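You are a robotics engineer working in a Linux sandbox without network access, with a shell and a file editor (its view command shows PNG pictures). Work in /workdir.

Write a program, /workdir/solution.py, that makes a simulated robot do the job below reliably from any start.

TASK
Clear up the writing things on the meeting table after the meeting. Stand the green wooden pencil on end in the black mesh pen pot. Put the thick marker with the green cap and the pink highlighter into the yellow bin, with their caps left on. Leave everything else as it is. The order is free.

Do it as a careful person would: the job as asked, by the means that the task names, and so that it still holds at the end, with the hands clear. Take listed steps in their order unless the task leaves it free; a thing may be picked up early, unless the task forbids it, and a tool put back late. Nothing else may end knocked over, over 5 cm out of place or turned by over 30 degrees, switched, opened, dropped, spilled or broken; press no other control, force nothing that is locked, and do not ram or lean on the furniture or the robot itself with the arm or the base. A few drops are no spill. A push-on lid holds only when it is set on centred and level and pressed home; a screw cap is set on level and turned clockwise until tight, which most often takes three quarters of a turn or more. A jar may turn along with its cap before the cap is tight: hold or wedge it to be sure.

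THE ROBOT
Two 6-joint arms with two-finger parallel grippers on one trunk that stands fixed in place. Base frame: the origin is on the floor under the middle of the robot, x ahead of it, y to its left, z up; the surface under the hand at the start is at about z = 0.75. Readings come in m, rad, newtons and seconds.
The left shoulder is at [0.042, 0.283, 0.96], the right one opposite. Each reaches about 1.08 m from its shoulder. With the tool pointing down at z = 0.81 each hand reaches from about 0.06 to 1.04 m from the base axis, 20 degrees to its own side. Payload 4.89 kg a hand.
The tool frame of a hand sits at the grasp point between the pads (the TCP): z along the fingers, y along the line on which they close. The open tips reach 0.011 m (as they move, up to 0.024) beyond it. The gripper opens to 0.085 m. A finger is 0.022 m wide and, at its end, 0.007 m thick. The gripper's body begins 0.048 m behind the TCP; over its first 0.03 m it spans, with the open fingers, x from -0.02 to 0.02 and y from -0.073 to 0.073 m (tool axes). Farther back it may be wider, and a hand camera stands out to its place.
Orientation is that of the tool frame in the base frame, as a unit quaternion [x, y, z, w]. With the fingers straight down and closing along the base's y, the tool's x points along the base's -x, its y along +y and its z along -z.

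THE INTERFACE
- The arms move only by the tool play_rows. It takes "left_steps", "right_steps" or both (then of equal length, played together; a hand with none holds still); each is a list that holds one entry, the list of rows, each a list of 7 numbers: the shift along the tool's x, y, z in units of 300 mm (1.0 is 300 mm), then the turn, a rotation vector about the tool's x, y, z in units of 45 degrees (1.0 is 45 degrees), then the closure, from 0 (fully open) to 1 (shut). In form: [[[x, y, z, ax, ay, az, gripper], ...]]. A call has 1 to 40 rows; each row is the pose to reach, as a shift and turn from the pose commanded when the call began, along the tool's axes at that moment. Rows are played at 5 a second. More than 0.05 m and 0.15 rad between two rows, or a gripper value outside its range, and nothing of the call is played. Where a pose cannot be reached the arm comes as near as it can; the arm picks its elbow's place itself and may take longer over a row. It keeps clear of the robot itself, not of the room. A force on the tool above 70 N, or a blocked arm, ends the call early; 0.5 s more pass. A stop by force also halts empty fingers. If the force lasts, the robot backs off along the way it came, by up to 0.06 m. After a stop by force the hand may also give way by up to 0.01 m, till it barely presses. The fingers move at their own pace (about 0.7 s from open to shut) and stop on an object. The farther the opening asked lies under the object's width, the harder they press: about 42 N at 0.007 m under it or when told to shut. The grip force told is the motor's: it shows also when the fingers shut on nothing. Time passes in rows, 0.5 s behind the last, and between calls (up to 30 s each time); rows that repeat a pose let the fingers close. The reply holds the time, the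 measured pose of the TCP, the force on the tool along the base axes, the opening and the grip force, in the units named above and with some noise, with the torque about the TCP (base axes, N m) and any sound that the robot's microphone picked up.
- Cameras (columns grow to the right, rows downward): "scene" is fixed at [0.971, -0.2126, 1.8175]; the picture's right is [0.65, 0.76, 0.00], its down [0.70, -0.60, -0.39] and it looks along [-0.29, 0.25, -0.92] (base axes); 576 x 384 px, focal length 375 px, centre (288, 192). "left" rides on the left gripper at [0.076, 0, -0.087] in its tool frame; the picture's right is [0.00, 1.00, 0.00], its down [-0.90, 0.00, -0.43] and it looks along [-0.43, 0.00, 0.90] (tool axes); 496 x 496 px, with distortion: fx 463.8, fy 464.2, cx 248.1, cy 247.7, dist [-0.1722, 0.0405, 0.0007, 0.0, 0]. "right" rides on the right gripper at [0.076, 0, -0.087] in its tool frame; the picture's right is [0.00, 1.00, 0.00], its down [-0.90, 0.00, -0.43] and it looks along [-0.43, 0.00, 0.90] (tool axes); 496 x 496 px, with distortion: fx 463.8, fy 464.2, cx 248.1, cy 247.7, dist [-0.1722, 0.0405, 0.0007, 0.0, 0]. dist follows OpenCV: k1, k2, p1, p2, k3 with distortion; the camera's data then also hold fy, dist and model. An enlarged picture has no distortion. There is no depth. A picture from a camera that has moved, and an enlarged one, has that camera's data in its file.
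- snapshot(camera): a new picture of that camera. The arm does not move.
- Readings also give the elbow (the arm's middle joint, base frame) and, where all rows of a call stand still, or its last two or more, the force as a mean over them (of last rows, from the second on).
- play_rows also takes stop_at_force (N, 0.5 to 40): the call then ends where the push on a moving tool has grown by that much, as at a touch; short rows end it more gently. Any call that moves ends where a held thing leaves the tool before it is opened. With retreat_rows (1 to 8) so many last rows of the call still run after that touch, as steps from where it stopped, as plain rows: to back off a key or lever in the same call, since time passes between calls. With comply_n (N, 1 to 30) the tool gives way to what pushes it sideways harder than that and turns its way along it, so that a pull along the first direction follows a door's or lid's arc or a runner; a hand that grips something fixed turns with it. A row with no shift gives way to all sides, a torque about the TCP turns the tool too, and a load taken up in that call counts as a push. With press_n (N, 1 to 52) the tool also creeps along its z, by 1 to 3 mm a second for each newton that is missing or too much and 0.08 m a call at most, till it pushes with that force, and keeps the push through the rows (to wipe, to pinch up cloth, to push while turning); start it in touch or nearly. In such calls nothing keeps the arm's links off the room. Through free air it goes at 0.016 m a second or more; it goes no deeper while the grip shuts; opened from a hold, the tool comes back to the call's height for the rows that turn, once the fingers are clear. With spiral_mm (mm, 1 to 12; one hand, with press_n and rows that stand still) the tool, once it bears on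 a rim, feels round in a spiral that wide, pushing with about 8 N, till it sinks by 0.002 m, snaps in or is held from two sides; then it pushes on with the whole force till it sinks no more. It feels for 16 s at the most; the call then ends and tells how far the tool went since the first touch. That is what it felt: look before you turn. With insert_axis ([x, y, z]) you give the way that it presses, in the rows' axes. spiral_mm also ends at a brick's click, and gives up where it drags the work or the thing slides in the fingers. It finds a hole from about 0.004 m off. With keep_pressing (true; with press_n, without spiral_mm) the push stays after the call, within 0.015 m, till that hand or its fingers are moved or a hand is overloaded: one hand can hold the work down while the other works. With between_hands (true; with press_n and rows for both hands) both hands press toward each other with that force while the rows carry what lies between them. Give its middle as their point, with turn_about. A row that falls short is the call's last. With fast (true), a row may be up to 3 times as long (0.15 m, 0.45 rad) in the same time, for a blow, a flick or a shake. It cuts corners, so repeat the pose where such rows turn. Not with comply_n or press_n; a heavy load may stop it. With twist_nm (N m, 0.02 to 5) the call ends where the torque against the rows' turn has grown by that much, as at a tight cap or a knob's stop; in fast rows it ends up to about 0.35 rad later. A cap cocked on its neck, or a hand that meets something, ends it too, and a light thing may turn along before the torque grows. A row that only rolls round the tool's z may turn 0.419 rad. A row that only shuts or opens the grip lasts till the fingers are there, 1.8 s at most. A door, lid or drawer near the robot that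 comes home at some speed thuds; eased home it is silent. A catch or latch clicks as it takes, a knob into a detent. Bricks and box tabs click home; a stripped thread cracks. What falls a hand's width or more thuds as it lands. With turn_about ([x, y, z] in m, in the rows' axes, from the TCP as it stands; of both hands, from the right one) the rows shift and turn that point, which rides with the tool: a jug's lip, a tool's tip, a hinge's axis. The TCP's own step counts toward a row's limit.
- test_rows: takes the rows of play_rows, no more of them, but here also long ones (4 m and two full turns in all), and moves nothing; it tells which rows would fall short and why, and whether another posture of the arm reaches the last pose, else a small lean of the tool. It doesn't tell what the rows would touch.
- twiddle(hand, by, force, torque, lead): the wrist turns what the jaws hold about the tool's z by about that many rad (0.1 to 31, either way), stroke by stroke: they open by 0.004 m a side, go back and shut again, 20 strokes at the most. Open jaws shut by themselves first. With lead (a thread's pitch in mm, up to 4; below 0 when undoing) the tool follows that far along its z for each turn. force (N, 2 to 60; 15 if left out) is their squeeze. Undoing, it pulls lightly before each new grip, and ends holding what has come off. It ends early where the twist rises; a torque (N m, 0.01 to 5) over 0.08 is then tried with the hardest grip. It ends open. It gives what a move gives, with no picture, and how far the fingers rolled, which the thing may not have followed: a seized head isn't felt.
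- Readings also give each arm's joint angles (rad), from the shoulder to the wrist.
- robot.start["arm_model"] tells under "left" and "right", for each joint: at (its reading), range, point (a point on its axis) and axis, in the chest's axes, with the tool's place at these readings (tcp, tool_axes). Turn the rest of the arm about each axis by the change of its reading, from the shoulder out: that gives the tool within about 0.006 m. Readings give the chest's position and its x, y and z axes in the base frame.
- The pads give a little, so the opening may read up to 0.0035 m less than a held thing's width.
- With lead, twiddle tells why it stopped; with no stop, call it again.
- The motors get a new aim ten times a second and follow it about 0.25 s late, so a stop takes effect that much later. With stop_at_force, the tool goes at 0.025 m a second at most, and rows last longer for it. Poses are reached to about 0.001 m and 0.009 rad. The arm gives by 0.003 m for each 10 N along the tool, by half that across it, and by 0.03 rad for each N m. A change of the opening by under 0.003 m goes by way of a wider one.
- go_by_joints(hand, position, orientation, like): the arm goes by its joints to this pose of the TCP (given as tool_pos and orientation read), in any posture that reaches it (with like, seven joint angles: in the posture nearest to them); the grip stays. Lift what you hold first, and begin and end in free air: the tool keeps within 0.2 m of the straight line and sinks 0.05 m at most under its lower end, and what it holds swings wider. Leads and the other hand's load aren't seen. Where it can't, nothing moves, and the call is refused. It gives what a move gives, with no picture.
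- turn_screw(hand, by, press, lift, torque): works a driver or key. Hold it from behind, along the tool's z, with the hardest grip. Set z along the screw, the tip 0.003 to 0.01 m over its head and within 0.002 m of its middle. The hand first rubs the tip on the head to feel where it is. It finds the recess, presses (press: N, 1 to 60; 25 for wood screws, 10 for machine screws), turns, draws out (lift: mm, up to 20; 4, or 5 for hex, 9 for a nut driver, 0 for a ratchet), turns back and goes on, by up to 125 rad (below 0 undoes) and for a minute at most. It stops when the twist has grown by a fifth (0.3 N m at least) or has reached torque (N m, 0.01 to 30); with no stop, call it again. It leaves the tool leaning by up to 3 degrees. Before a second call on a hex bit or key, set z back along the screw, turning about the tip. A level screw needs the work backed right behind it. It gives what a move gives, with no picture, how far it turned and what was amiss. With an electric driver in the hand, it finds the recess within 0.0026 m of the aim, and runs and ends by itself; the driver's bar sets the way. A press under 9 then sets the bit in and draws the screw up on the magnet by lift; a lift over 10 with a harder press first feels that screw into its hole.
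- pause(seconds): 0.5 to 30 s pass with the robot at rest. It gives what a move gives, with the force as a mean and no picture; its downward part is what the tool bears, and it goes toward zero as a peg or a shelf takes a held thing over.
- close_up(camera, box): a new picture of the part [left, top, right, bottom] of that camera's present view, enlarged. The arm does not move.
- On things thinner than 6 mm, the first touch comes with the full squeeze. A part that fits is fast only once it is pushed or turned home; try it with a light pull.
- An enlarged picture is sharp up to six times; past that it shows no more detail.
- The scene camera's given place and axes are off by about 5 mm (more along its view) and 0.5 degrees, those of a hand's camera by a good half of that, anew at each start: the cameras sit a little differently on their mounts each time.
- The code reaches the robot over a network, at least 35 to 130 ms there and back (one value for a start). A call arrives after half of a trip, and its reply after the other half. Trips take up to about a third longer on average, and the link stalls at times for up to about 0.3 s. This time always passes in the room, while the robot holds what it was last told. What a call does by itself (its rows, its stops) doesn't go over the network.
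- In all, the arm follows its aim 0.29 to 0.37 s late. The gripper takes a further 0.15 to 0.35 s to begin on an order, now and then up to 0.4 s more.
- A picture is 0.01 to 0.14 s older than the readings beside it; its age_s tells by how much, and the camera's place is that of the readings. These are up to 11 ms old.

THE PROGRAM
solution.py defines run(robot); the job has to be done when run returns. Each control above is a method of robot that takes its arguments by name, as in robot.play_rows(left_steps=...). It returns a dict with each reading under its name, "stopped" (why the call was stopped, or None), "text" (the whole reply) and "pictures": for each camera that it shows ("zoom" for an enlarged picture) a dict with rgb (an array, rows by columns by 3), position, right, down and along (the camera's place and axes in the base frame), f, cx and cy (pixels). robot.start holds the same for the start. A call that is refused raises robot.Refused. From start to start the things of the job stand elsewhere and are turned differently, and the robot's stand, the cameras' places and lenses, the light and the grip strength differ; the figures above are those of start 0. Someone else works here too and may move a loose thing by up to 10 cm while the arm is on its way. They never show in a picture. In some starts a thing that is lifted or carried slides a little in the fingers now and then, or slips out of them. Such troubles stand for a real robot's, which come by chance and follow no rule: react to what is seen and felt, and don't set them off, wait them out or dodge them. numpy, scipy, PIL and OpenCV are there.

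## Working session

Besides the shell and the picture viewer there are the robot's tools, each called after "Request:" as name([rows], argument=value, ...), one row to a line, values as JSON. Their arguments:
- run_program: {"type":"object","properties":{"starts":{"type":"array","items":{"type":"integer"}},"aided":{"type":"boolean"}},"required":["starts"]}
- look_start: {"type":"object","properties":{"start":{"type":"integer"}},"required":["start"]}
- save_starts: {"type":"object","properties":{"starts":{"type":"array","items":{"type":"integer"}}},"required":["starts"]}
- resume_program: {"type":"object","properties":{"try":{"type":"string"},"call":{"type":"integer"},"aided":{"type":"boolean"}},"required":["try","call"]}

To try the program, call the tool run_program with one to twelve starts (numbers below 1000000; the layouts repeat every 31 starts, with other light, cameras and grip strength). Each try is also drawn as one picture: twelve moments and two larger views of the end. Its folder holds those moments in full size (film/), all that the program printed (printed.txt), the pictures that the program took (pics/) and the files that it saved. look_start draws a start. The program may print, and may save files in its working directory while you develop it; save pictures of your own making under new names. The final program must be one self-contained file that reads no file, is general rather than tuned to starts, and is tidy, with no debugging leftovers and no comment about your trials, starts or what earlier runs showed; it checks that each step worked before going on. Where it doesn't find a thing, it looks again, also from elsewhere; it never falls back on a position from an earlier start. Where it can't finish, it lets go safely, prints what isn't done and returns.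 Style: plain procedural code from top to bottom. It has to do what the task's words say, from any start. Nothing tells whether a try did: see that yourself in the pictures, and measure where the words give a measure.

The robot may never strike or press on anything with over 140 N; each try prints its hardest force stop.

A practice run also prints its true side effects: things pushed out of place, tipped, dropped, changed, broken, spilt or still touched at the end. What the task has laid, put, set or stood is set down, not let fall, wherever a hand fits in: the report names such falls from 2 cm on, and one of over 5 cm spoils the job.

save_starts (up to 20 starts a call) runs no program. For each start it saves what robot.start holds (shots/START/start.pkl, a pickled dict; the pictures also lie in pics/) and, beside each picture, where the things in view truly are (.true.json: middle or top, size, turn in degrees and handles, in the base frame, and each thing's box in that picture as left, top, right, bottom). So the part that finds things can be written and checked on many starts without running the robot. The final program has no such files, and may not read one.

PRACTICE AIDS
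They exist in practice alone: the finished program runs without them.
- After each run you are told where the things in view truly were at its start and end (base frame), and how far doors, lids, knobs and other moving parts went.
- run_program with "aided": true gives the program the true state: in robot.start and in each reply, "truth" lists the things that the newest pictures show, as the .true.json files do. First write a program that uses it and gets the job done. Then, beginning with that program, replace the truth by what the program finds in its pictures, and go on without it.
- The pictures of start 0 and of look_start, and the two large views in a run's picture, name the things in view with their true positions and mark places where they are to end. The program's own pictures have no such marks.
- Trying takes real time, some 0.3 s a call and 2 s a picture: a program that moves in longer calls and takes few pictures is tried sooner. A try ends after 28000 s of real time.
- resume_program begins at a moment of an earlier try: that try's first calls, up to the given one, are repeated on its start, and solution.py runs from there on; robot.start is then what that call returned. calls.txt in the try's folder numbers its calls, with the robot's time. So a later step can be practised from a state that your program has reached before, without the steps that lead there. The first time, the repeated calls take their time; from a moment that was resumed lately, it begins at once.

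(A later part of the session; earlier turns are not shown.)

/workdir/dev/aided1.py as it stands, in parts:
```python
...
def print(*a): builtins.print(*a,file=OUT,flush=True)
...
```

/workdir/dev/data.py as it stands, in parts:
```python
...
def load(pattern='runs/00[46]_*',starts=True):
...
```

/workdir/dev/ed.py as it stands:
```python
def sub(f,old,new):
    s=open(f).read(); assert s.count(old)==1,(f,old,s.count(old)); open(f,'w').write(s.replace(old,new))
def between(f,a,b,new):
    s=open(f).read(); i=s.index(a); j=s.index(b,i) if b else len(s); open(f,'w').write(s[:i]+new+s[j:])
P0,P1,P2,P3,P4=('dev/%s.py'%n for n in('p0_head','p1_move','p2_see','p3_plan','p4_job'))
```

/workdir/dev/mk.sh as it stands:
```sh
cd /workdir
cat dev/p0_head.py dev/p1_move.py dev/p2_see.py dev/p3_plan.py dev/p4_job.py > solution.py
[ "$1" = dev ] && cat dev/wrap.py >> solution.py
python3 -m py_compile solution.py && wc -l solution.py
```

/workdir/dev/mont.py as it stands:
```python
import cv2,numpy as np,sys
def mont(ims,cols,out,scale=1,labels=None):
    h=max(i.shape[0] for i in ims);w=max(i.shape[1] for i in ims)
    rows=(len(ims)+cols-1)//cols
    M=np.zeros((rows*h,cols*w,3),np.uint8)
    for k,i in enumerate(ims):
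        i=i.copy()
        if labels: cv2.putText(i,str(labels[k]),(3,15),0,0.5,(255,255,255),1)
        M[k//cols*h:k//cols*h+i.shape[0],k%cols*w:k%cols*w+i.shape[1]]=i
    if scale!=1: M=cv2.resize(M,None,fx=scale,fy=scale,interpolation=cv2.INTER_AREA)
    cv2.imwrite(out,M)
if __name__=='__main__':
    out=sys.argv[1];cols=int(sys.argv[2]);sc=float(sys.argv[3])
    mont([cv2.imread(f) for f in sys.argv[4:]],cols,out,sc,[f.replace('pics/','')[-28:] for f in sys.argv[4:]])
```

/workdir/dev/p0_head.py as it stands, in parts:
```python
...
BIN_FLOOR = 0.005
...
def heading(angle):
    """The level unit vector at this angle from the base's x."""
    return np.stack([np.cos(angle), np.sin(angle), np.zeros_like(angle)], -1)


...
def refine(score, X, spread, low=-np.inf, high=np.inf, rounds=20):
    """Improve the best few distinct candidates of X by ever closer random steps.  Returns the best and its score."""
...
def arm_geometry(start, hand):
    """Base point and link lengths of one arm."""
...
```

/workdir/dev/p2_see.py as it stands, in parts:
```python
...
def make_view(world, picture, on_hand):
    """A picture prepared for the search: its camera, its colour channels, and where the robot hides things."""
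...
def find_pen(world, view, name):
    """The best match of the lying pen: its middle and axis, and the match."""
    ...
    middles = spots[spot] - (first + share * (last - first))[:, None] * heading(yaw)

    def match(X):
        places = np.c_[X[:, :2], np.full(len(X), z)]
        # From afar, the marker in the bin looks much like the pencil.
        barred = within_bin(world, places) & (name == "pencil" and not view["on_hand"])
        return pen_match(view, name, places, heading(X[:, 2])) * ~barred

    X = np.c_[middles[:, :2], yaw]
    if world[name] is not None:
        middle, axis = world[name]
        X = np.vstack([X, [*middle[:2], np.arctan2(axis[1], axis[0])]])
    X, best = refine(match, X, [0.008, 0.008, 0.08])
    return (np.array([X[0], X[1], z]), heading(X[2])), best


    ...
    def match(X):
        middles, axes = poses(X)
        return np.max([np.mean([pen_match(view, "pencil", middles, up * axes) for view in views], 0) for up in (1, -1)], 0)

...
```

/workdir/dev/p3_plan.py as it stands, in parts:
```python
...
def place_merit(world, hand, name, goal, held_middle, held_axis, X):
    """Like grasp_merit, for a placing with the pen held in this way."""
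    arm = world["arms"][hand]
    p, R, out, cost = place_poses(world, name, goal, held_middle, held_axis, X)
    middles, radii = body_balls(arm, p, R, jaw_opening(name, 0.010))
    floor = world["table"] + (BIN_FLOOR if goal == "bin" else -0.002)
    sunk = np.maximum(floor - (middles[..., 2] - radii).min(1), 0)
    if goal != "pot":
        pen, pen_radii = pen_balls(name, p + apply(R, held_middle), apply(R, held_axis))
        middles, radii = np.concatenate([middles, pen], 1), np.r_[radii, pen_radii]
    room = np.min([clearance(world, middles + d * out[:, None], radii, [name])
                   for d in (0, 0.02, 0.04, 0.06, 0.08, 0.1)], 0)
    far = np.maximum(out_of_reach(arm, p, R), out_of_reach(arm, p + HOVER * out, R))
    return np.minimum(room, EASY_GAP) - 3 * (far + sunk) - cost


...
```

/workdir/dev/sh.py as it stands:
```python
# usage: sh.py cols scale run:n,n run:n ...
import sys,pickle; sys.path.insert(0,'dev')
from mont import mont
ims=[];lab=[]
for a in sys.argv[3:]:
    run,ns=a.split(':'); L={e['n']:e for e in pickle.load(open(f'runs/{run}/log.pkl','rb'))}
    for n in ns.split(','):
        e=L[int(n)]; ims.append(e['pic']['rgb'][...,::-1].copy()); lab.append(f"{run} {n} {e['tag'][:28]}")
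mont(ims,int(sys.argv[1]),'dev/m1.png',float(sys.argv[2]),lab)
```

Request:
run_program(starts=[62,63,64,65,66,67,68,69,70,71,72,73], aided=false)

```text
start 62: the program ran to its end; ended at 244 s after 86 calls; force stops 0; side effects: none; picture: runs/011_start62/film.png
truly, at the start (base frame, m): whiteboard marker middle [0.819, 0.332, 0.759], turned -70.0 degrees; parts bin middle [0.948, 0.079, 0.805], turned 138.0 degrees; pencil middle [0.7, -0.031, 0.754], turned -70.0 degrees; pen pot middle [0.706, -0.221, 0.799], turned 44.0 degrees; highlighter middle [0.719, 0.172, 0.759], turned -70.0 degrees
truly, at the end (base frame, m): whiteboard marker middle [0.967, 0.067, 0.765], turned -89.0 degrees; parts bin middle [0.948, 0.079, 0.805], turned 138.0 degrees; pencil middle [0.682, -0.202, 0.84], turned 145.0 degrees; pen pot middle [0.706, -0.221, 0.799], turned 44.0 degrees; highlighter middle [0.932, 0.094, 0.765], turned -92.0 degrees
truly, parts that move: cable box lid turns from 0 (shut) to 105 (open) degrees: -0 at the start, -0 to -0 on the way, -0 at the end

start 63: the program ran to its end; ended at 245 s after 87 calls; force stops 0; side effects: none; picture: runs/011_start63/film.png
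truly, at the start (base frame, m): whiteboard marker middle [0.819, 0.282, 0.759], turned -70.0 degrees; parts bin middle [0.957, 0.043, 0.805], turned -11.0 degrees; pencil middle [0.7, -0.081, 0.754], turned -70.0 degrees; pen pot middle [0.8, -0.279, 0.799], turned -8.0 degrees; highlighter middle [0.719, 0.122, 0.759], turned -70.0 degrees
truly, at the end (base frame, m): whiteboard marker middle [0.966, 0.043, 0.765], turned 33.0 degrees; parts bin middle [0.957, 0.043, 0.805], turned -11.0 degrees; pencil middle [0.783, -0.25, 0.84], turned 112.0 degrees; pen pot middle [0.799, -0.277, 0.799], turned -8.0 degrees; highlighter middle [0.943, 0.035, 0.765], turned 29.0 degrees
truly, parts that move: cable box lid turns from 0 (shut) to 105 (open) degrees: -0 at the start, -0 to -0 on the way, -0 at the end

start 64: the program ran to its end; ended at 252 s after 86 calls; force stops 0; side effects: none; picture: runs/011_start64/film.png
truly, at the start (base frame, m): whiteboard marker middle [0.819, 0.332, 0.759], turned -70.0 degrees; parts bin middle [0.956, 0.018, 0.805], turned 88.0 degrees; pencil middle [0.7, -0.031, 0.754], turned -70.0 degrees; pen pot middle [0.665, -0.233, 0.799], turned -110.0 degrees; highlighter middle [0.719, 0.172, 0.759], turned -70.0 degrees
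truly, at the end (base frame, m): whiteboard marker middle [0.973, -0.012, 0.765], turned 137.0 degrees; parts bin middle [0.956, 0.018, 0.805], turned 88.0 degrees; pencil middle [0.694, -0.216, 0.84], turned 27.0 degrees; pen pot middle [0.667, -0.232, 0.799], turned -111.0 degrees; highlighter middle [0.964, 0.008, 0.765], turned 135.0 degrees
truly, parts that move: cable box lid turns from 0 (shut) to 105 (open) degrees: -0 at the start, -0 to -0 on the way, -0 at the end

start 65: the program ran to its end; ended at 290 s after 98 calls; force stops 0; side effects: none; picture: runs/011_start65/film.png
truly, at the start (base frame, m): whiteboard marker middle [0.819, 0.282, 0.759], turned -70.0 degrees; parts bin middle [0.981, 0.014, 0.805], turned -89.0 degrees; pencil middle [0.7, -0.081, 0.754], turned -70.0 degrees; pen pot middle [0.812, -0.047, 0.799], turned 75.0 degrees; highlighter middle [0.719, 0.122, 0.759], turned -70.0 degrees; highlighter cap middle [0.743, 0.073, 0.759], turned -70.0 degrees; marker cap middle [0.843, 0.233, 0.759], turned -70.0 degrees
truly, at the end (base frame, m): whiteboard marker middle [0.988, 0.015, 0.764], turned -59.0 degrees; parts bin middle [0.981, 0.014, 0.805], turned -89.0 degrees; pencil middle [0.842, -0.056, 0.84], turned -20.0 degrees; pen pot middle [0.812, -0.047, 0.799], turned 75.0 degrees; highlighter middle [1.002, 0.001, 0.777], turned 151.0 degrees
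truly, parts that move: cable box lid turns from 0 (shut) to 105 (open) degrees: -0 at the start, -0 to -0 on the way, -0 at the end

start 66: the program ran to its end; ended at 274 s after 95 calls; force stops 0; side effects: none; picture: runs/011_start66/film.png
truly, at the start (base frame, m): whiteboard marker middle [0.819, 0.282, 0.759], turned -70.0 degrees; parts bin middle [0.95, 0.018, 0.805], turned 59.0 degrees; pencil middle [0.7, -0.081, 0.754], turned -70.0 degrees; pen pot middle [0.662, -0.375, 0.799], turned 23.0 degrees; highlighter middle [0.719, 0.122, 0.759], turned -70.0 degrees
truly, at the end (base frame, m): whiteboard marker middle [0.971, 0.021, 0.765], turned 6.0 degrees; parts bin middle [0.95, 0.018, 0.805], turned 59.0 degrees; pencil middle [0.633, -0.4, 0.84], turned -119.0 degrees; pen pot middle [0.656, -0.381, 0.799], turned 20.0 degrees; highlighter middle [0.952, 0.012, 0.764], turned 9.0 degrees
truly, parts that move: cable box lid turns from 0 (shut) to 105 (open) degrees: -0 at the start, -0 to -0 on the way, -0 at the end

start 67: the program ran to its end; ended at 303 s after 104 calls; force stops 0; side effects: none; picture: runs/011_start67/film.png
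truly, at the start (base frame, m): whiteboard marker middle [0.869, 0.282, 0.759], turned -70.0 degrees; parts bin middle [1.002, -0.06, 0.805], turned -11.0 degrees; pencil middle [0.75, -0.081, 0.754], turned -70.0 degrees; pen pot middle [0.888, -0.286, 0.799], turned 46.0 degrees; highlighter middle [0.769, 0.122, 0.759], turned -70.0 degrees
truly, at the end (base frame, m): whiteboard marker middle [0.968, -0.059, 0.765], turned -88.0 degrees; parts bin middle [1.0, -0.06, 0.805], turned -12.0 degrees; pencil middle [0.904, -0.316, 0.84], turned -56.0 degrees; pen pot middle [0.889, -0.289, 0.799], turned 47.0 degrees; highlighter middle [1.017, -0.021, 0.765], turned -120.0 degrees
truly, parts that move: cable box lid turns from 0 (shut) to 105 (open) degrees: -0 at the start, -0 to -0 on the way, -0 at the end

start 68: the program ran to its end; ended at 266 s after 91 calls; force stops 0; side effects: none; picture: runs/011_start68/film.png
truly, at the start (base frame, m): whiteboard marker middle [0.819, 0.232, 0.759], turned -70.0 degrees; parts bin middle [0.945, -0.047, 0.805], turned -148.0 degrees; pencil middle [0.7, -0.131, 0.754], turned -70.0 degrees; pen pot middle [0.716, -0.398, 0.799], turned -153.0 degrees; highlighter middle [0.719, 0.072, 0.759], turned -70.0 degrees
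truly, at the end (base frame, m): whiteboard marker middle [0.969, -0.051, 0.765], turned 171.0 degrees; parts bin middle [0.946, -0.047, 0.805], turned -148.0 degrees; pencil middle [0.743, -0.38, 0.84], turned -1.0 degrees; pen pot middle [0.717, -0.398, 0.799], turned -153.0 degrees; highlighter middle [0.927, -0.068, 0.765], turned 74.0 degrees
truly, parts that move: cable box lid turns from 0 (shut) to 105 (open) degrees: -0 at the start, -0 to -0 on the way, -0 at the end

start 69: the program ran to its end; ended at 238 s after 87 calls; force stops 0; side effects: none; picture: runs/011_start69/film.png
truly, at the start (base frame, m): whiteboard marker middle [0.819, 0.282, 0.759], turned -70.0 degrees; parts bin middle [0.922, -0.001, 0.805], turned 149.0 degrees; pencil middle [0.7, -0.081, 0.754], turned -70.0 degrees; pen pot middle [0.698, -0.398, 0.799], turned -45.0 degrees; highlighter middle [0.719, 0.122, 0.759], turned -70.0 degrees
truly, at the end (base frame, m): whiteboard marker middle [0.939, -0.005, 0.765], turned -166.0 degrees; parts bin middle [0.922, -0.001, 0.805], turned 149.0 degrees; pencil middle [0.676, -0.375, 0.84], turned 107.0 degrees; pen pot middle [0.698, -0.398, 0.799], turned -45.0 degrees; highlighter middle [0.9, 0.018, 0.765], turned -163.0 degrees
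truly, parts that move: cable box lid turns from 0 (shut) to 105 (open) degrees: -0 at the start, -0 to -0 on the way, -0 at the end

start 70: the program ran to its end; ended at 238 s after 87 calls; force stops 0; side effects: none; picture: runs/011_start70/film.png
truly, at the start (base frame, m): whiteboard marker middle [0.819, 0.282, 0.759], turned -70.0 degrees; parts bin middle [0.937, 0.006, 0.805], turned 142.0 degrees; pencil middle [0.7, -0.081, 0.754], turned -70.0 degrees; pen pot middle [0.859, -0.272, 0.799], turned -11.0 degrees; highlighter middle [0.719, 0.122, 0.759], turned -70.0 degrees
truly, at the end (base frame, m): whiteboard marker middle [0.947, 0.012, 0.765], turned -174.0 degrees; parts bin middle [0.936, 0.006, 0.805], turned 142.0 degrees; pencil middle [0.879, -0.295, 0.839], turned -55.0 degrees; pen pot middle [0.859, -0.272, 0.799], turned -11.0 degrees; highlighter middle [0.912, 0.019, 0.765], turned 5.0 degrees
truly, parts that move: cable box lid turns from 0 (shut) to 105 (open) degrees: -0 at the start, -0 to -0 on the way, -0 at the end

start 71: the program ran to its end; ended at 219 s after 83 calls; force stops 0; side effects: none; picture: runs/011_start71/film.png
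truly, at the start (base frame, m): whiteboard marker middle [0.819, 0.332, 0.759], turned -70.0 degrees; parts bin middle [0.939, 0.09, 0.805], turned 128.0 degrees; pencil middle [0.7, -0.031, 0.754], turned -70.0 degrees; pen pot middle [0.701, -0.356, 0.799], turned 142.0 degrees; highlighter middle [0.719, 0.172, 0.759], turned -70.0 degrees
truly, at the end (base frame, m): whiteboard marker middle [0.943, 0.093, 0.765], turned 175.0 degrees; parts bin middle [0.934, 0.091, 0.805], turned 128.0 degrees; pencil middle [0.701, -0.39, 0.84], turned -117.0 degrees; pen pot middle [0.701, -0.36, 0.799], turned 144.0 degrees; highlighter middle [0.924, 0.11, 0.765], turned 175.0 degrees
truly, parts that move: cable box lid turns from 0 (shut) to 105 (open) degrees: -0 at the start, -0 to -0 on the way, -0 at the end

start 72: the program ran to its end; ended at 251 s after 87 calls; force stops 0; side effects: none; picture: runs/011_start72/film.png
truly, at the start (base frame, m): whiteboard marker middle [0.819, 0.232, 0.759], turned -70.0 degrees; parts bin middle [0.936, -0.029, 0.805], turned 172.0 degrees; pencil middle [0.7, -0.131, 0.754], turned -70.0 degrees; pen pot middle [0.791, -0.293, 0.799], turned 32.0 degrees; highlighter middle [0.719, 0.072, 0.759], turned -70.0 degrees; highlighter cap middle [0.743, 0.023, 0.759], turned -70.0 degrees
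truly, at the end (base frame, m): whiteboard marker middle [0.928, -0.02, 0.765], turned -142.0 degrees; parts bin middle [0.936, -0.029, 0.805], turned 172.0 degrees; pencil middle [0.782, -0.323, 0.84], turned -101.0 degrees; pen pot middle [0.791, -0.294, 0.799], turned 32.0 degrees; highlighter middle [0.91, -0.031, 0.765], turned 38.0 degrees
truly, parts that move: cable box lid turns from 0 (shut) to 105 (open) degrees: -0 at the start, -0 to -0 on the way, -0 at the end

start 73: the program ran to its end; ended at 243 s after 86 calls; force stops 0; side effects: none; picture: runs/011_start73/film.png
truly, at the start (base frame, m): whiteboard marker middle [0.819, 0.282, 0.759], turned -70.0 degrees; parts bin middle [0.948, -0.028, 0.805], turned -62.0 degrees; pencil middle [0.7, -0.081, 0.754], turned -70.0 degrees; pen pot middle [0.777, -0.258, 0.799], turned -164.0 degrees; highlighter middle [0.719, 0.122, 0.759], turned -70.0 degrees; highlighter cap middle [0.743, 0.073, 0.759], turned -70.0 degrees
truly, at the end (base frame, m): whiteboard marker middle [0.969, -0.053, 0.764], turned 156.0 degrees; parts bin middle [0.948, -0.028, 0.805], turned -62.0 degrees; pencil middle [0.773, -0.289, 0.84], turned -100.0 degrees; pen pot middle [0.777, -0.259, 0.799], turned -164.0 degrees; highlighter middle [0.952, -0.034, 0.765], turned -20.0 degrees
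truly, parts that move: cable box lid turns from 0 (shut) to 105 (open) degrees: -0 at the start, -0 to -0 on the way, -0 at the end
```

```bash
cd /workdir; python3 dev/sum.py runs/011_* | cut -c1-220; grep -n -A12 "SNAP . *.*stand_in_pot_" runs/011_start66/log.txt | cut -c1-170 | head -30
```

```text
== runs/011_start62
   marker bin = (left, , 0.0170) | highlighter bin = (left, , 0.0114) | pencil pot = (right, , 0.0131)
== runs/011_start63
   marker bin = (left, , 0.0150) | highlighter bin = (left, , 0.0086) | pencil pot = (right, , 0.0131)
== runs/011_start64
   marker bin = (left, , 0.0110) | highlighter bin = (left, , 0.0096) | pencil pot = (right, , 0.0131)
== runs/011_start65
   marker bin = (left, , 0.0005) | highlighter bin = (left, , 0.0010) | pencil pot = (right, , 0.0131)
== runs/011_start66
   marker bin = (left, , 0.0086) | highlighter bin = (left, , 0.0071) | pencil pot = (right, , 0.0131) | pencil pot = (right, , 0.0131)
     116 > come_over_pen right pencil = False
     117 > clear_away pencil = False
     152 > pot_is_still_there = None
== runs/011_start67
   marker bin = (left, , -0.0041) | highlighter bin = (right, , 0.0053) | pencil pot = (right, , 0.0131)
== runs/011_start68
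   marker bin = (left, , 0.0059) | highlighter bin = (right, , 0.0129) | pencil pot = (right, , 0.0131)
== runs/011_start69
   marker bin = (left, , 0.0170) | highlighter bin = (left, , 0.0142) | pencil pot = (right, , 0.0131)
== runs/011_start70
   marker bin = (left, , 0.0169) | highlighter bin = (left, , 0.0099) | pencil pot = (right, , 0.0131)
     130 > pot_is_still_there = None
== runs/011_start71
   marker bin = (left, , 0.0167) | highlighter bin = (left, , 0.0110) | pencil pot = (right, , 0.0131)
== runs/011_start72
   marker bin = (left, , 0.0166) | highlighter bin = (left, , 0.0095) | pencil pot = (right, , 0.0131)
     131 > pot_is_still_there = None
== runs/011_start73
   marker bin = (left, , 0.0121) | highlighter bin = (left, , 0.0113) | pencil pot = (right, , 0.0131)
     130 > pot_is_still_there = None
154:79 SNAP right stand_in_pot_<set_down
155-80 t 247.0 r move_gently<stand_in_pot<stand_in_pot_<set_down 22 [0.6625, -0.3756, 0.9094] F [0.1, 0.3, -0.2] o 0.0073 
156-81 t 250.3 r move_gently<stand_in_pot<stand_in_pot_<set_down 20 [0.6638, -0.3777, 0.8874] F [-0.7, -0.2, 1.3] o 0.0073 stopped in row 14 (right hand): the force on th
157-82 t 251.3 r stand_in_pot<stand_in_pot_<set_down 1 [0.665, -0.3774, 0.8944] F [0.2, 0.2, 0.8] o 0.0073 
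158:83 SNAP right stand_in_pot<stand_in_pot_<set_down
159-   > pot_is_still_there = True
160-84 t 253.1 r move_gently<stand_in_pot<stand_in_pot_<set_down 5 [0.6469, -0.3891, 0.895] F [0.4, 0.6, 0.6] o 0.0073 
161-85 t 255.2 r move_gently<stand_in_pot<stand_in_pot_<set_down 7 [0.6481, -0.3891, 0.8873] F [-0.1, -0.5, 1.6] o 0.0073 stopped in row 7 (right hand): the force on the 
162-86 t 256.9 r set_opening<let_go<stand_in_pot<stand_in_pot_<set_down 4 [0.6481, -0.3891, 0.8874] F [0.6, -0.4, -0.7] o 0.018 
163-87 t 262.8 r move_gently<let_go<stand_in_pot<stand_in_pot_<set_down 26 [0.7281, -0.3299, 0.9707] F [1.9, 0.0, 0.6] o 0.018 
164-   > set_down right pot = True
165-88 t 265.9 r travel<inspect<is_home 11 [0.6804, -0.3749, 1.0557] F [-0.4, -0.3, -0.8] o 0.0852 
166-89 SNAP right inspect<is_home
167-   > find_pot = ([0.656, -0.385], 0.9367)
168-   > inspect pot right = {..}
169-90 t 267.9 r travel<is_home 4 [0.6912, -0.4593, 1.1145] F [-0.5, -0.3, -0.1] o 0.0852 
170-91 SNAP right is_home
```

```bash
cd /workdir; grep -n "lay_down\|plan_place\|inspect bin\|find_bin" runs/011_start71/log.txt | cut -c1-190 | head -40
```

```text
4:   > find_bin = ([0.948, 0.099, 2.237], 1.0000)
11:   > find_bin = ([0.94, 0.089, 2.242], 1.0000)
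12:   > inspect bin = {..}
32:   > plan_place left bin = ([-0.001, 0.001, 2.37, -0.004, 0.191, 0.002, 0.364], [0.936, 0.089, 0.783], [[-0.135, -0.978, 0.161], [-0.963, 0.091, -0.256], [0.235, -0.189, -0.953]], [-0.059
36:20 t 53.5 l move_gently<lay_down<set_down 27 [0.9367, 0.089, 0.7838] F [-0.7, -0.1, 1.5] o 0.0167 
37:21 t 55.9 l set_opening<let_go<lay_down<set_down 4 [0.9369, 0.0892, 0.7841] F [0.0, -0.6, 4.1] o 0.0261 
38:22 t 61.8 l move_gently<let_go<lay_down<set_down 26 [0.9293, 0.1005, 0.9124] F [-0.1, 0.7, 0.1] o 0.027 
42:   > find_bin = ([0.935, 0.089, 2.243], 1.0000)
43:   > inspect bin left = {..}
50:   > find_bin = ([0.943, 0.1, 2.24], 1.0000)
57:   > find_bin = ([0.935, 0.089, 2.243], 1.0000)
58:   > inspect bin = {..}
78:   > plan_place left bin = ([0.019, 0.001, 2.372, 0.155, 0.165, 0.002, 0.14], [0.921, 0.116, 0.796], [[-0.126, -0.979, 0.16], [-0.992, 0.123, -0.028], [0.008, -0.162, -0.987]], [-0.022, 0
82:43 t 119.0 l move_gently<lay_down<set_down 27 [0.9196, 0.1166, 0.7963] F [-0.4, -0.3, -0.4] o 0.0168 
83:44 t 120.9 l set_opening<let_go<lay_down<set_down 4 [0.9196, 0.1166, 0.7963] F [0.5, 1.2, 0.3] o 0.0268 
84:45 t 127.0 l move_gently<let_go<lay_down<set_down 27 [0.9177, 0.1167, 0.9256] F [0.6, 0.1, 0.8] o 0.0268 
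88:   > find_bin = ([0.935, 0.089, 2.243], 1.0000)
89:   > inspect bin left = {..}
96:   > find_bin = ([0.943, 0.1, 2.239], 1.0000)
124:   > plan_place right pot = ([-1.632, 0.14, 0.0], [0.702, -0.352, 0.888], [[-0.039, -0.998, -0.047], [-0.635, 0.061, -0.77], [0.772, -0.0, -0.636]], [0.0, 0.0, 1.0], 0.0164)
153:   > find_bin = ([0.943, 0.1, 2.241], 1.0000)
```

```bash
cd /workdir; sed -n 96,153p runs/011_start66/log.txt | grep -v "find_bin\|inspect bin\|find_pen m\|find_pen h" | cut -c1-200
```

```text
   > is_home left highlighter = True
   > clear_away highlighter = True
52 t 164.6 l travel<park<survey 24 [0.509, 0.4192, 1.1602] F [-0.2, -0.6, -0.1] o 0.0849 
53 SNAP scene survey
   > find_pot = ([0.659, -0.382], 0.7513)
   > find_pen pencil = (([0.697, -0.083, 0.754], [-0.346, 0.938, 0.0]), 0.5654)
54 t 169.2 r travel<inspect 8 [0.6786, -0.3841, 1.0547] F [0.4, -0.6, 0.4] o 0.0854 
55 SNAP right inspect
   > find_pot = ([0.66, -0.378], 0.9013)
   > inspect pot = {..}
56 t 172.7 r travel<inspect 12 [0.7158, -0.0811, 1.0092] F [0.0, 0.8, -0.5] o 0.0854 
57 SNAP right inspect
   > find_pen pencil = (([0.7, -0.085, 0.754], [-0.345, 0.938, 0.0]), 0.9122)
   > inspect pencil = {..}
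   > best_plan pencil pot = (right, [0.037, 0.55, 1.0, -2.52, 0.14, 0.004], 0.0131)
58 t 189.4 r travel<come_over_pen 25 [0.6716, -0.0084, 0.9036] F [-0.3, 0.3, -0.5] o 0.0854 
59 SNAP right come_over_pen
   > find_pen pencil = (([0.701, -0.094, 0.754], [0.338, -0.941, 0.0]), 0.6406)
   > come_over_pen right pencil = False
   > clear_away pencil = False
60 t 194.4 r travel<park<survey 20 [0.5079, -0.4191, 1.16] F [0.7, 0.8, -0.8] o 0.0854 
61 SNAP scene survey
   > find_pot = ([0.662, -0.38], 0.7543)
   > find_pen pencil = (([0.697, -0.083, 0.754], [-0.348, 0.937, 0.0]), 0.5683)
62 t 199.1 r travel<inspect 8 [0.6805, -0.3805, 1.0557] F [-0.6, 0.2, 0.3] o 0.0854 
63 SNAP right inspect
   > find_pot = ([0.661, -0.379], 0.8784)
   > inspect pot = {..}
64 t 202.6 r travel<inspect 12 [0.7153, -0.0785, 1.0096] F [0.6, 1.0, -0.7] o 0.0854 
65 SNAP right inspect
   > find_pen pencil = (([0.7, -0.085, 0.754], [-0.352, 0.936, 0.0]), 0.9128)
   > inspect pencil = {..}
   > best_plan pencil pot = (right, [0.037, 0.55, 1.0, -2.52, 0.14, 0.004], 0.0131)
66 t 217.3 r travel<come_over_pen 25 [0.6711, -0.0087, 0.902] F [0.2, -0.1, -0.2] o 0.0854 
67 SNAP right come_over_pen
   > find_pen pencil = (([0.698, -0.082, 0.754], [-0.339, 0.941, 0.0]), 0.7907)
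68 t 219.1 r come_over_pen 1 [0.6711, -0.0088, 0.9019] F [-0.1, -0.3, 0.0] o 0.029 
69 t 223.4 r move_gently<come_over_pen 18 [0.6796, -0.0324, 0.8156] F [0.1, 0.7, -0.8] o 0.029 
70 SNAP right come_over_pen
   > pen_is_still_there pencil = True
   > come_over_pen right pencil = True
71 t 225.9 r move_gently<pick_up 8 [0.6835, -0.0415, 0.7821] F [0.4, -0.3, 0.8] o 0.029 
72 t 228.0 r move_gently<pick_up 12 [0.6839, -0.0413, 0.7758] F [-0.4, -1.1, 0.3] o 0.029 stopped in row 8 (right hand): the force on the tool changed by as much as was asked; the commanded pose now l
73 t 229.0 r pick_up 1 [0.6836, -0.0402, 0.7769] F [-0.8, -1.1, -0.1] o 0.029 
74 t 231.1 r set_opening<pick_up 4 [0.6836, -0.0401, 0.7768] F [0.1, 0.2, -0.4] o 0.0083 
75 t 233.2 r pick_up 7 [0.6701, -0.0105, 0.9012] F [0.8, 0.0, -0.1] o 0.0083 
   > pick_up right pencil = True
   > plan_place right pot = ([-2.52, 0.14, 0.004], [0.664, -0.377, 0.89], [[-0.518, -0.586, -0.624], [-0.375, 0.81, -0.45], [0.769, 0.001, -0.639]], [0.0, 0.0, 1.0], 0.0164)
76 t 239.7 r travel<set_down 27 [0.6675, -0.3457, 1.0213] F [-0.8, 0.0, 0.6] o 0.0073 
77 t 241.6 r travel<set_down 6 [0.6643, -0.3771, 1.019] F [0.0, -0.3, 0.3] o 0.0073 
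78 SNAP scene set_down
   > pot_is_still_there = None
```

```bash
cd /workdir; python3 - <<'E'
exec(open('dev/ed.py').read())
sub(P2,'''    X = np.c_[middles[:, :2], yaw]
    if world[name] is not None:
        middle, axis = world[name]
        X = np.vstack([X, [*middle[:2], np.arctan2(axis[1], axis[0])]])
    X, best = refine(match, X, [0.008, 0.008, 0.08])
''','''    X = refine(match, np.c_[middles[:, :2], yaw], [0.008, 0.008, 0.08])[0]
    turned_round = X + [*(first + last) * heading(X[2])[:2], np.pi]
    X, best = refine(match, np.array([X, turned_round]), [0.006, 0.006, 0.02])
''')
E
bash dev/mk.sh
cat > dev/off.py <<'E'
import sys,pickle,glob,numpy as np
sys.path.insert(0,'/workdir')
import importlib, solution as S
START=pickle.load(open(sorted(glob.glob('/workdir/shots/*/start.pkl'))[0],'rb'))
ARMS={h:S.arm_geometry(START,h) for h in S.HANDS}
def entries(pat,pred):
    for d in sorted(glob.glob('/workdir/runs/'+pat)):
        for e in pickle.load(open(d+'/log.pkl','rb')):
            if pred(e):
                w=dict(now=e['now'],arms=ARMS,held=e['held'],table=0.75,**e['world'])
                yield d.split('/')[-1],e,w
E
cat > dev/t_hover.py <<'E'
from off import *
import time
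bad=0;n=0
for d,e,w in entries('01[01]_*',lambda e:e['tag']=='come_over_pen' and e['now'][e['cam']+'_opening']>0.08):
    p=np.array(e['now'][e['cam']+'_tool_pos'])
    name=min((k for k in S.PENS if w[k] is not None),key=lambda k:np.linalg.norm(w[k][0]-p))
    v=S.make_view(w,e['pic'],True); t=time.time(); f,m=S.find_pen(w,v,name); t=time.time()-t
    dd=f[0]-w[name][0]; al=dd@w[name][1]; c=f[1]@w[name][1]; n+=1
    if abs(al)>0.009 or c<0.99 or m<0.7: print(d,e['n'],name,'along %.3f cos %.3f match %.2f t %.2f'%(al,c,m,t))
print(n)
E
cd dev && python3 t_hover.py
```

```text
1047 solution.py
010_start33 9 marker along -0.000 cos 1.000 match 0.66 t 0.20
010_start35 10 marker along 0.004 cos 1.000 match 0.69 t 0.18
010_start40 9 marker along -0.001 cos 1.000 match 0.57 t 0.20
010_start40 55 pencil along -0.002 cos 1.000 match 0.68 t 0.29
010_start42 10 marker along 0.000 cos 1.000 match 0.69 t 0.18
010_start43 9 marker along 0.000 cos 1.000 match 0.61 t 0.19
010_start43 73 pencil along 0.010 cos 1.000 match 0.78 t 0.24
010_start43 85 pencil along 0.009 cos 1.000 match 0.76 t 0.26
010_start45 10 marker along 0.001 cos 1.000 match 0.69 t 0.18
010_start46 10 marker along -0.002 cos 1.000 match 0.69 t 0.19
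011_start62 10 marker along -0.001 cos 1.000 match 0.65 t 0.17
011_start64 10 marker along 0.002 cos 1.000 match 0.66 t 0.15
011_start67 14 marker along -0.001 cos 1.000 match 0.69 t 0.17
011_start70 9 marker along -0.000 cos 1.000 match 0.67 t 0.16
011_start71 9 marker along 0.000 cos 1.000 match 0.67 t 0.19
011_start72 11 marker along 0.002 cos 1.000 match 0.69 t 0.20
011_start73 10 marker along -0.001 cos 1.000 match 0.60 t 0.22
75
```

```bash
cd /workdir; cat > dev/t_moved.py <<'E'
import pickle,glob,numpy as np,re,sys
for d in sorted(glob.glob('/workdir/runs/0*')):
    try: L=pickle.load(open(d+'/log.pkl','rb'))
    except Exception: continue
    last={}
    for e in L:
        if not isinstance(e,dict): continue
        for t in e.get('truth') or []:
            n=t['name']
            if 'cap' in n: continue
            c=np.array(t['centre'])
            if n in last and np.linalg.norm(c-last[n])>0.007 and abs(c[2]-last[n][2])<0.002 and (c[2]<0.761 or n in('parts bin','pen pot')): print(d[-11:],e.get('n'),e.get('tag'),n,last[n],c)
            last[n]=c
E
python3 dev/t_moved.py
for d in runs/011_*; do python3 - $d <<'E'
import sys,re,numpy as np
first={}
out=[]
for l in open(sys.argv[1]+'/log.txt'):
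    m=re.match(r'\s+> find_pen (\w+) = \(\(\[(.*?)\], .*\), (\S+)\)',l)
    if m and float(m[3])>0.4:
        p=np.array(eval(m[2])); first.setdefault(m[1],p)
        dd=np.linalg.norm(p-first[m[1]])
        if 0.02<dd<0.12: out.append((m[1],round(dd,3)))
if out: print(sys.argv[1],out)
E
done
```

```text
/005_start4 None low marker ballpoint pen [0.893 0.681 0.755] [0.971 0.695 0.755]
/005_start4 None lifted marker ballpoint pen [0.971 0.695 0.755] [0.893 0.681 0.755]
/005_start5 None hover marker ballpoint pen [0.943 0.681 0.755] [1.021 0.695 0.755]
/005_start5 None low marker ballpoint pen [1.021 0.695 0.755] [0.943 0.681 0.755]
/005_start5 None low marker ballpoint pen [0.943 0.681 0.755] [1.021 0.695 0.755]
/005_start5 None lifted marker ballpoint pen [1.021 0.695 0.755] [0.943 0.681 0.755]
/005_start6 None hover marker ballpoint pen [0.893 0.631 0.755] [0.971 0.645 0.755]
/005_start6 None low marker ballpoint pen [0.971 0.645 0.755] [0.893 0.631 0.755]
/005_start6 None low marker ballpoint pen [0.893 0.631 0.755] [0.971 0.645 0.755]
/005_start6 None lifted marker ballpoint pen [0.971 0.645 0.755] [0.893 0.631 0.755]
/005_start6 None lifted marker ballpoint pen [0.893 0.631 0.755] [0.971 0.645 0.755]
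/005_start6 None lifted marker ballpoint pen [0.971 0.645 0.755] [0.893 0.631 0.755]
/005_start6 None lifted marker ballpoint pen [0.893 0.631 0.755] [0.971 0.645 0.755]
/005_start7 None low marker ballpoint pen [0.893 0.681 0.755] [0.971 0.695 0.755]
/005_start7 None lifted marker ballpoint pen [0.971 0.695 0.755] [0.893 0.681 0.755]
006_start10 None low marker ballpoint pen [0.893 0.631 0.755] [0.971 0.645 0.755]
006_start10 None lifted marker ballpoint pen [0.971 0.645 0.755] [0.893 0.631 0.755]
/006_start5 None hover marker ballpoint pen [0.943 0.681 0.755] [1.021 0.695 0.755]
/006_start5 None low marker ballpoint pen [1.021 0.695 0.755] [0.943 0.681 0.755]
/006_start5 None low marker ballpoint pen [0.943 0.681 0.755] [1.021 0.695 0.755]
/006_start5 None lifted marker ballpoint pen [1.021 0.695 0.755] [0.943 0.681 0.755]
/006_start5 None lifted marker ballpoint pen [0.943 0.681 0.755] [1.021 0.695 0.755]
/006_start5 None lifted marker ballpoint pen [1.021 0.695 0.755] [0.943 0.681 0.755]
/006_start5 None lifted marker ballpoint pen [0.943 0.681 0.755] [1.021 0.695 0.755]
/006_start7 None low marker ballpoint pen [0.893 0.681 0.755] [0.971 0.695 0.755]
/006_start7 None lifted marker ballpoint pen [0.971 0.695 0.755] [0.893 0.681 0.755]
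008_start34 5 come_over_pen<g<g ballpoint pen [0.893 0.681 0.755] [0.971 0.695 0.755]
008_start34 8 come_over_pen<g<g ballpoint pen [0.971 0.695 0.755] [0.893 0.681 0.755]
008_start34 8 come_over_pen<g<g ballpoint pen [0.893 0.681 0.755] [0.971 0.695 0.755]
008_start34 11 come_over_pen<g<g ballpoint pen [0.971 0.695 0.755] [0.893 0.681 0.755]
008_start34 11 come_over_pen<g<g ballpoint pen [0.893 0.681 0.755] [0.971 0.695 0.755]
008_start34 14 come_over_pen<g<g ballpoint pen [0.971 0.695 0.755] [0.893 0.681 0.755]
008_start34 14 come_over_pen<g<g ballpoint pen [0.893 0.681 0.755] [0.971 0.695 0.755]
008_start34 17 come_over_pen<g<g ballpoint pen [0.971 0.695 0.755] [0.893 0.681 0.755]
008_start34 17 come_over_pen<g<g ballpoint pen [0.893 0.681 0.755] [0.971 0.695 0.755]
008_start34 20 come_over_pen<g<g ballpoint pen [0.971 0.695 0.755] [0.893 0.681 0.755]
008_start34 20 come_over_pen<g<g ballpoint pen [0.893 0.681 0.755] [0.971 0.695 0.755]
008_start34 23 come_over_pen<g<g ballpoint pen [0.971 0.695 0.755] [0.893 0.681 0.755]
008_start34 23 come_over_pen<g<g ballpoint pen [0.893 0.681 0.755] [0.971 0.695 0.755]
008_start34 26 come_over_pen<g<g ballpoint pen [0.971 0.695 0.755] [0.893 0.681 0.755]
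008_start34 26 come_over_pen<g<g ballpoint pen [0.893 0.681 0.755] [0.971 0.695 0.755]
008_start34 29 come_over_pen<g<g ballpoint pen [0.971 0.695 0.755] [0.893 0.681 0.755]
008_start34 29 come_over_pen<g<g ballpoint pen [0.893 0.681 0.755] [0.971 0.695 0.755]
008_start34 32 come_over_pen<g<g ballpoint pen [0.971 0.695 0.755] [0.893 0.681 0.755]
008_start34 32 come_over_pen<g<g ballpoint pen [0.893 0.681 0.755] [0.971 0.695 0.755]
008_start34 37 come_over_pen<g<g ballpoint pen [0.971 0.695 0.755] [0.893 0.681 0.755]
008_start34 37 come_over_pen<g<g ballpoint pen [0.893 0.681 0.755] [0.971 0.695 0.755]
008_start34 40 come_over_pen<g<g ballpoint pen [0.971 0.695 0.755] [0.893 0.681 0.755]
008_start34 40 come_over_pen<g<g ballpoint pen [0.893 0.681 0.755] [0.971 0.695 0.755]
008_start34 43 come_over_pen<g<g ballpoint pen [0.971 0.695 0.755] [0.893 0.681 0.755]
008_start34 43 come_over_pen<g<g ballpoint pen [0.893 0.681 0.755] [0.971 0.695 0.755]
008_start34 46 come_over_pen<g<g ballpoint pen [0.971 0.695 0.755] [0.893 0.681 0.755]
008_start34 46 come_over_pen<g<g ballpoint pen [0.893 0.681 0.755] [0.971 0.695 0.755]
008_start34 49 come_over_pen<g<g ballpoint pen [0.971 0.695 0.755] [0.893 0.681 0.755]
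008_start34 49 come_over_pen<g<g ballpoint pen [0.893 0.681 0.755] [0.971 0.695 0.755]
008_start34 52 come_over_pen<g<g ballpoint pen [0.971 0.695 0.755] [0.893 0.681 0.755]
008_start34 52 come_over_pen<g<g ballpoint pen [0.893 0.681 0.755] [0.971 0.695 0.755]
008_start34 55 come_over_pen<g<g ballpoint pen [0.971 0.695 0.755] [0.893 0.681 0.755]
008_start34 55 come_over_pen<g<g ballpoint pen [0.893 0.681 0.755] [0.971 0.695 0.755]
008_start34 58 come_over_pen<g<g ballpoint pen [0.971 0.695 0.755] [0.893 0.681 0.755]
008_start34 58 come_over_pen<g<g ballpoint pen [0.893 0.681 0.755] [0.971 0.695 0.755]
008_start34 61 come_over_pen<g<g ballpoint pen [0.971 0.695 0.755] [0.893 0.681 0.755]
008_start34 61 come_over_pen<g<g ballpoint pen [0.893 0.681 0.755] [0.971 0.695 0.755]
008_start34 64 come_over_pen<g<g ballpoint pen [0.971 0.695 0.755] [0.893 0.681 0.755]
008_start34 64 come_over_pen<g<g ballpoint pen [0.893 0.681 0.755] [0.971 0.695 0.755]
008_start34 69 come_over_pen<g<g ballpoint pen [0.971 0.695 0.755] [0.893 0.681 0.755]
008_start34 69 come_over_pen<g<g ballpoint pen [0.893 0.681 0.755] [0.971 0.695 0.755]
008_start34 72 come_over_pen<g<g ballpoint pen [0.971 0.695 0.755] [0.893 0.681 0.755]
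008_start34 72 come_over_pen<g<g ballpoint pen [0.893 0.681 0.755] [0.971 0.695 0.755]
008_start34 75 come_over_pen<g<g ballpoint pen [0.971 0.695 0.755] [0.893 0.681 0.755]
008_start34 75 come_over_pen<g<g ballpoint pen [0.893 0.681 0.755] [0.971 0.695 0.755]
008_start34 78 come_over_pen<g<g ballpoint pen [0.971 0.695 0.755] [0.893 0.681 0.755]
008_start34 78 come_over_pen<g<g ballpoint pen [0.893 0.681 0.755] [0.971 0.695 0.755]
008_start34 81 come_over_pen<g<g ballpoint pen [0.971 0.695 0.755] [0.893 0.681 0.755]
008_start34 81 come_over_pen<g<g ballpoint pen [0.893 0.681 0.755] [0.971 0.695 0.755]
008_start34 84 come_over_pen<g<g ballpoint pen [0.971 0.695 0.755] [0.893 0.681 0.755]
008_start34 84 come_over_pen<g<g ballpoint pen [0.893 0.681 0.755] [0.971 0.695 0.755]
008_start34 87 come_over_pen<g<g ballpoint pen [0.971 0.695 0.755] [0.893 0.681 0.755]
008_start34 87 come_over_pen<g<g ballpoint pen [0.893 0.681 0.755] [0.971 0.695 0.755]
008_start34 90 come_over_pen<g<g ballpoint pen [0.971 0.695 0.755] [0.893 0.681 0.755]
008_start34 90 come_over_pen<g<g ballpoint pen [0.893 0.681 0.755] [0.971 0.695 0.755]
008_start34 93 come_over_pen<g<g ballpoint pen [0.971 0.695 0.755] [0.893 0.681 0.755]
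008_start34 93 come_over_pen<g<g ballpoint pen [0.893 0.681 0.755] [0.971 0.695 0.755]
008_start34 96 come_over_pen<g<g ballpoint pen [0.971 0.695 0.755] [0.893 0.681 0.755]
008_start34 96 come_over_pen<g<g ballpoint pen [0.893 0.681 0.755] [0.971 0.695 0.755]
008_start34 227 come_over_pen<g<g ballpoint pen [0.971 0.695 0.755] [0.893 0.681 0.755]
009_start34 13 come_over_pen ballpoint pen [0.893 0.681 0.755] [0.971 0.695 0.755]
009_start34 16 come_over_pen ballpoint pen [0.971 0.695 0.755] [0.893 0.681 0.755]
009_start34 16 come_over_pen ballpoint pen [0.893 0.681 0.755] [0.971 0.695 0.755]
009_start36 25 survey whiteboard marker [0.869 0.282 0.759] [0.648 0.005 0.758]
009_start37 13 come_over_pen ballpoint pen [0.893 0.631 0.755] [0.971 0.645 0.755]
010_start35 13 come_over_pen ballpoint pen [0.893 0.681 0.755] [0.971 0.695 0.755]
010_start43 9 come_over_pen ballpoint pen [0.943 0.731 0.755] [1.021 0.745 0.755]
010_start43 12 come_over_pen ballpoint pen [1.021 0.745 0.755] [0.943 0.731 0.755]
010_start43 12 come_over_pen ballpoint pen [0.943 0.731 0.755] [1.021 0.745 0.755]
010_start46 13 come_over_pen ballpoint pen [0.893 0.681 0.755] [0.971 0.695 0.755]
runs/011_start63 [('marker', np.float64(0.024)), ('highlighter', np.float64(0.021))]
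runs/011_start64 [('marker', np.float64(0.021)), ('highlighter', np.float64(0.024))]
runs/011_start68 [('marker', np.float64(0.023)), ('highlighter', np.float64(0.021))]
```

```bash
cd /workdir; args=""; for s in 62 64 65 66 70 73; do n=$(grep "SNAP .* stand_in_pot_<set_down" runs/011_start$s/log.txt | grep -v "stand_in_pot<" | head -1 | cut -d' ' -f1); args="$args 011_start$s:$n"; done; python3 dev/sh.py 3 0.85 $args && echo ok $args
```

```text
ok 011_start62:70 011_start64:69 011_start65:81 011_start66:79 011_start70:70 011_start73:70
```

View /workdir/dev/m1.png

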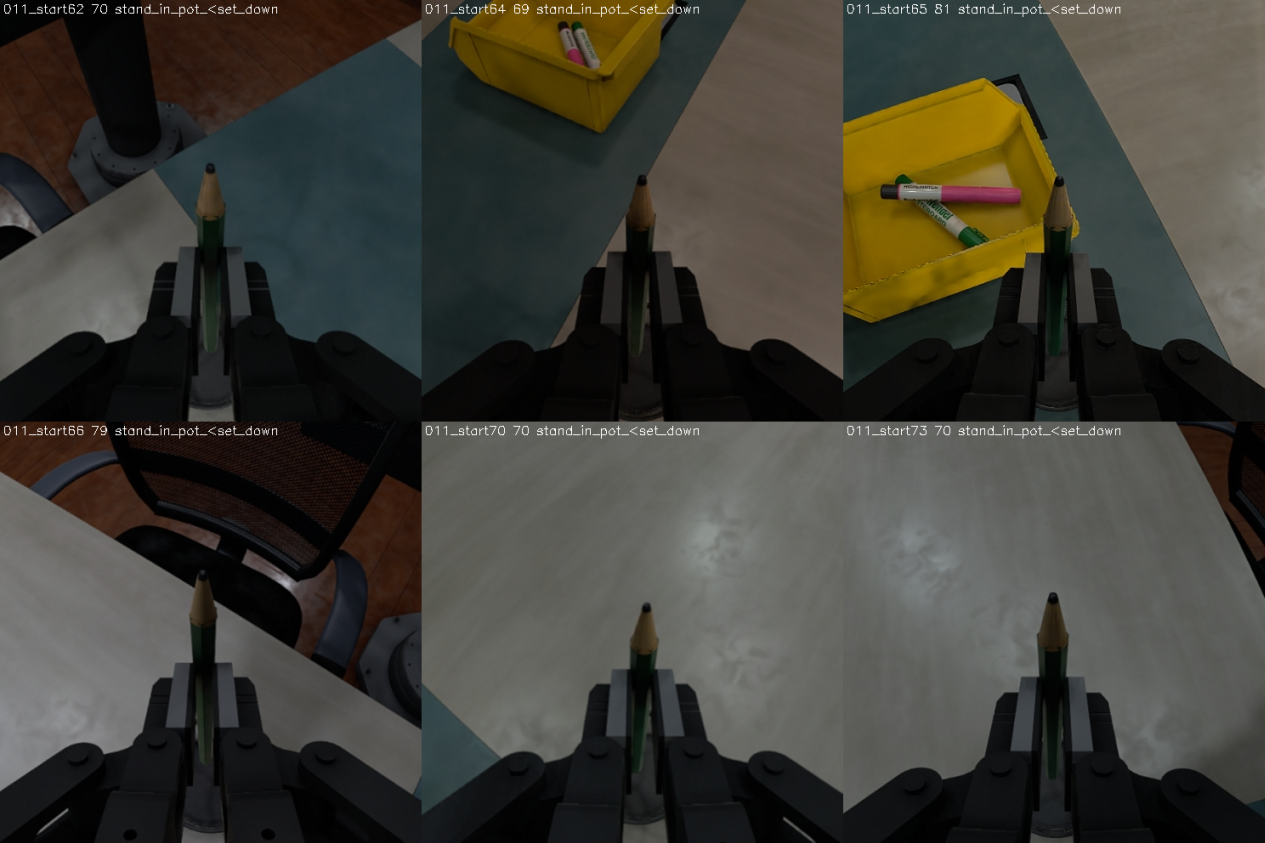

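```bash
cd /workdir; grep -n -B22 -A6 "INHAND marker" runs/010_start35/log.txt | grep -v "find_\|> inspect" | cut -c1-200 | head -32; python3 -c "
import random
random.seed(5)
print([31*random.randrange(100,32000)+k for k in (13,14,15,16,17,18,19,13,15,17,18,19)])"
```

```text
17-   > best_plan marker bin = (left, [-0.039, -0.141, -1.0, 0.012, -0.006, 0.726, 0.007, -0.32, 0.007, 0.33], 0.0108)
18-8 t 30.3 l travel<come_over_pen 27 [0.8088, 0.3035, 0.9463] F [-0.4, -0.6, -0.5] o 0.0852 
19-9 t 34.8 l travel<come_over_pen 19 [0.806, 0.3045, 0.9054] F [0.2, -0.2, 0.4] o 0.0852 
20-10 SNAP left come_over_pen
22-11 t 36.6 l come_over_pen 1 [0.8073, 0.3055, 0.9052] F [-0.6, 0.6, -0.6] o 0.0388 
23-12 t 41.0 l move_gently<come_over_pen 18 [0.8049, 0.3119, 0.8165] F [0.3, -0.4, 0.4] o 0.0388 
24-13 SNAP left come_over_pen
25-   > pen_is_still_there marker = True
26-   > come_over_pen left marker = True
27-14 t 43.5 l move_gently<pick_up 8 [0.802, 0.3131, 0.7809] F [0.3, 0.4, -0.2] o 0.0388 
28-15 t 45.5 l move_gently<pick_up 12 [0.8044, 0.3139, 0.7737] F [0.0, 0.0, 0.2] o 0.0388 stopped in row 7 (left hand): the force on the tool changed by as much as was asked; the commanded pose now li
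29-16 t 46.5 l pick_up 1 [0.8045, 0.3138, 0.7759] F [-0.4, 0.5, -0.1] o 0.0388 
30-17 t 48.5 l set_opening<pick_up 4 [0.8045, 0.3138, 0.7758] F [-0.1, -0.1, -0.7] o 0.0168 
31-18 t 50.6 l pick_up 7 [0.807, 0.3048, 0.9062] F [-0.6, 0.2, 1.0] o 0.0168 
32-   > pick_up left marker = True
33-   > plan_place left bin = ([0.012, -0.006, 0.733, 0.007, -0.319, 0.007, 0.324], [0.959, -0.008, 0.788], [[0.142, -0.932, 0.333], [-0.98, -0.18, -0.086], [0.14, -0.314, -0.939]], [-0.109, 0.028, 0.
34-19 t 57.3 l travel<set_down 26 [0.902, 0.0953, 1.0237] F [-0.3, 0.5, -1.8] o 0.0168 
35-20 t 61.3 l travel<set_down 16 [0.945, -0.0047, 0.9164] F [-0.5, -1.1, 0.1] o 0.0168 
36-21 SNAP left set_down
37:      INHAND marker along 3.6 off [-0.8  0.5  5.7] tilt 98 model 90
38-   > bin_is_still_there = True
39-22 t 67.3 l move_gently<lay_down<set_down 26 [0.9587, -0.0076, 0.7887] F [1.4, 0.2, 2.5] o 0.0168 
40-23 t 69.3 l set_opening<let_go<lay_down<set_down 4 [0.9586, -0.0074, 0.7875] F [0.1, -0.3, 0.0] o 0.0267 
41-24 t 75.5 l move_gently<let_go<lay_down<set_down 27 [0.9456, -0.0043, 0.9187] F [0.2, 0.5, 0.0] o 0.0267 
42-   > set_down left bin = True
43-25 t 77.5 l travel<inspect<is_home 6 [0.9144, 0.0535, 1.0531] F [0.4, 0.7, 0.1] o 0.0853 
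[635854, 262584, 756601, 367304, 810853, 704462, 960461, 857907, 754679, 665432, 940000, 541527]
```

```bash
cd /workdir; python3 - <<'E'
exec(open('dev/ed.py').read())
sub(P3,'''floor = world["table"] + (BIN_FLOOR if goal == "bin" else -0.002)''','''floor = world["table"] + (BIN_FLOOR + 0.002 if goal == "bin" else -0.002)''')
E
bash dev/mk.sh dev
```

```text
1112 solution.py
```

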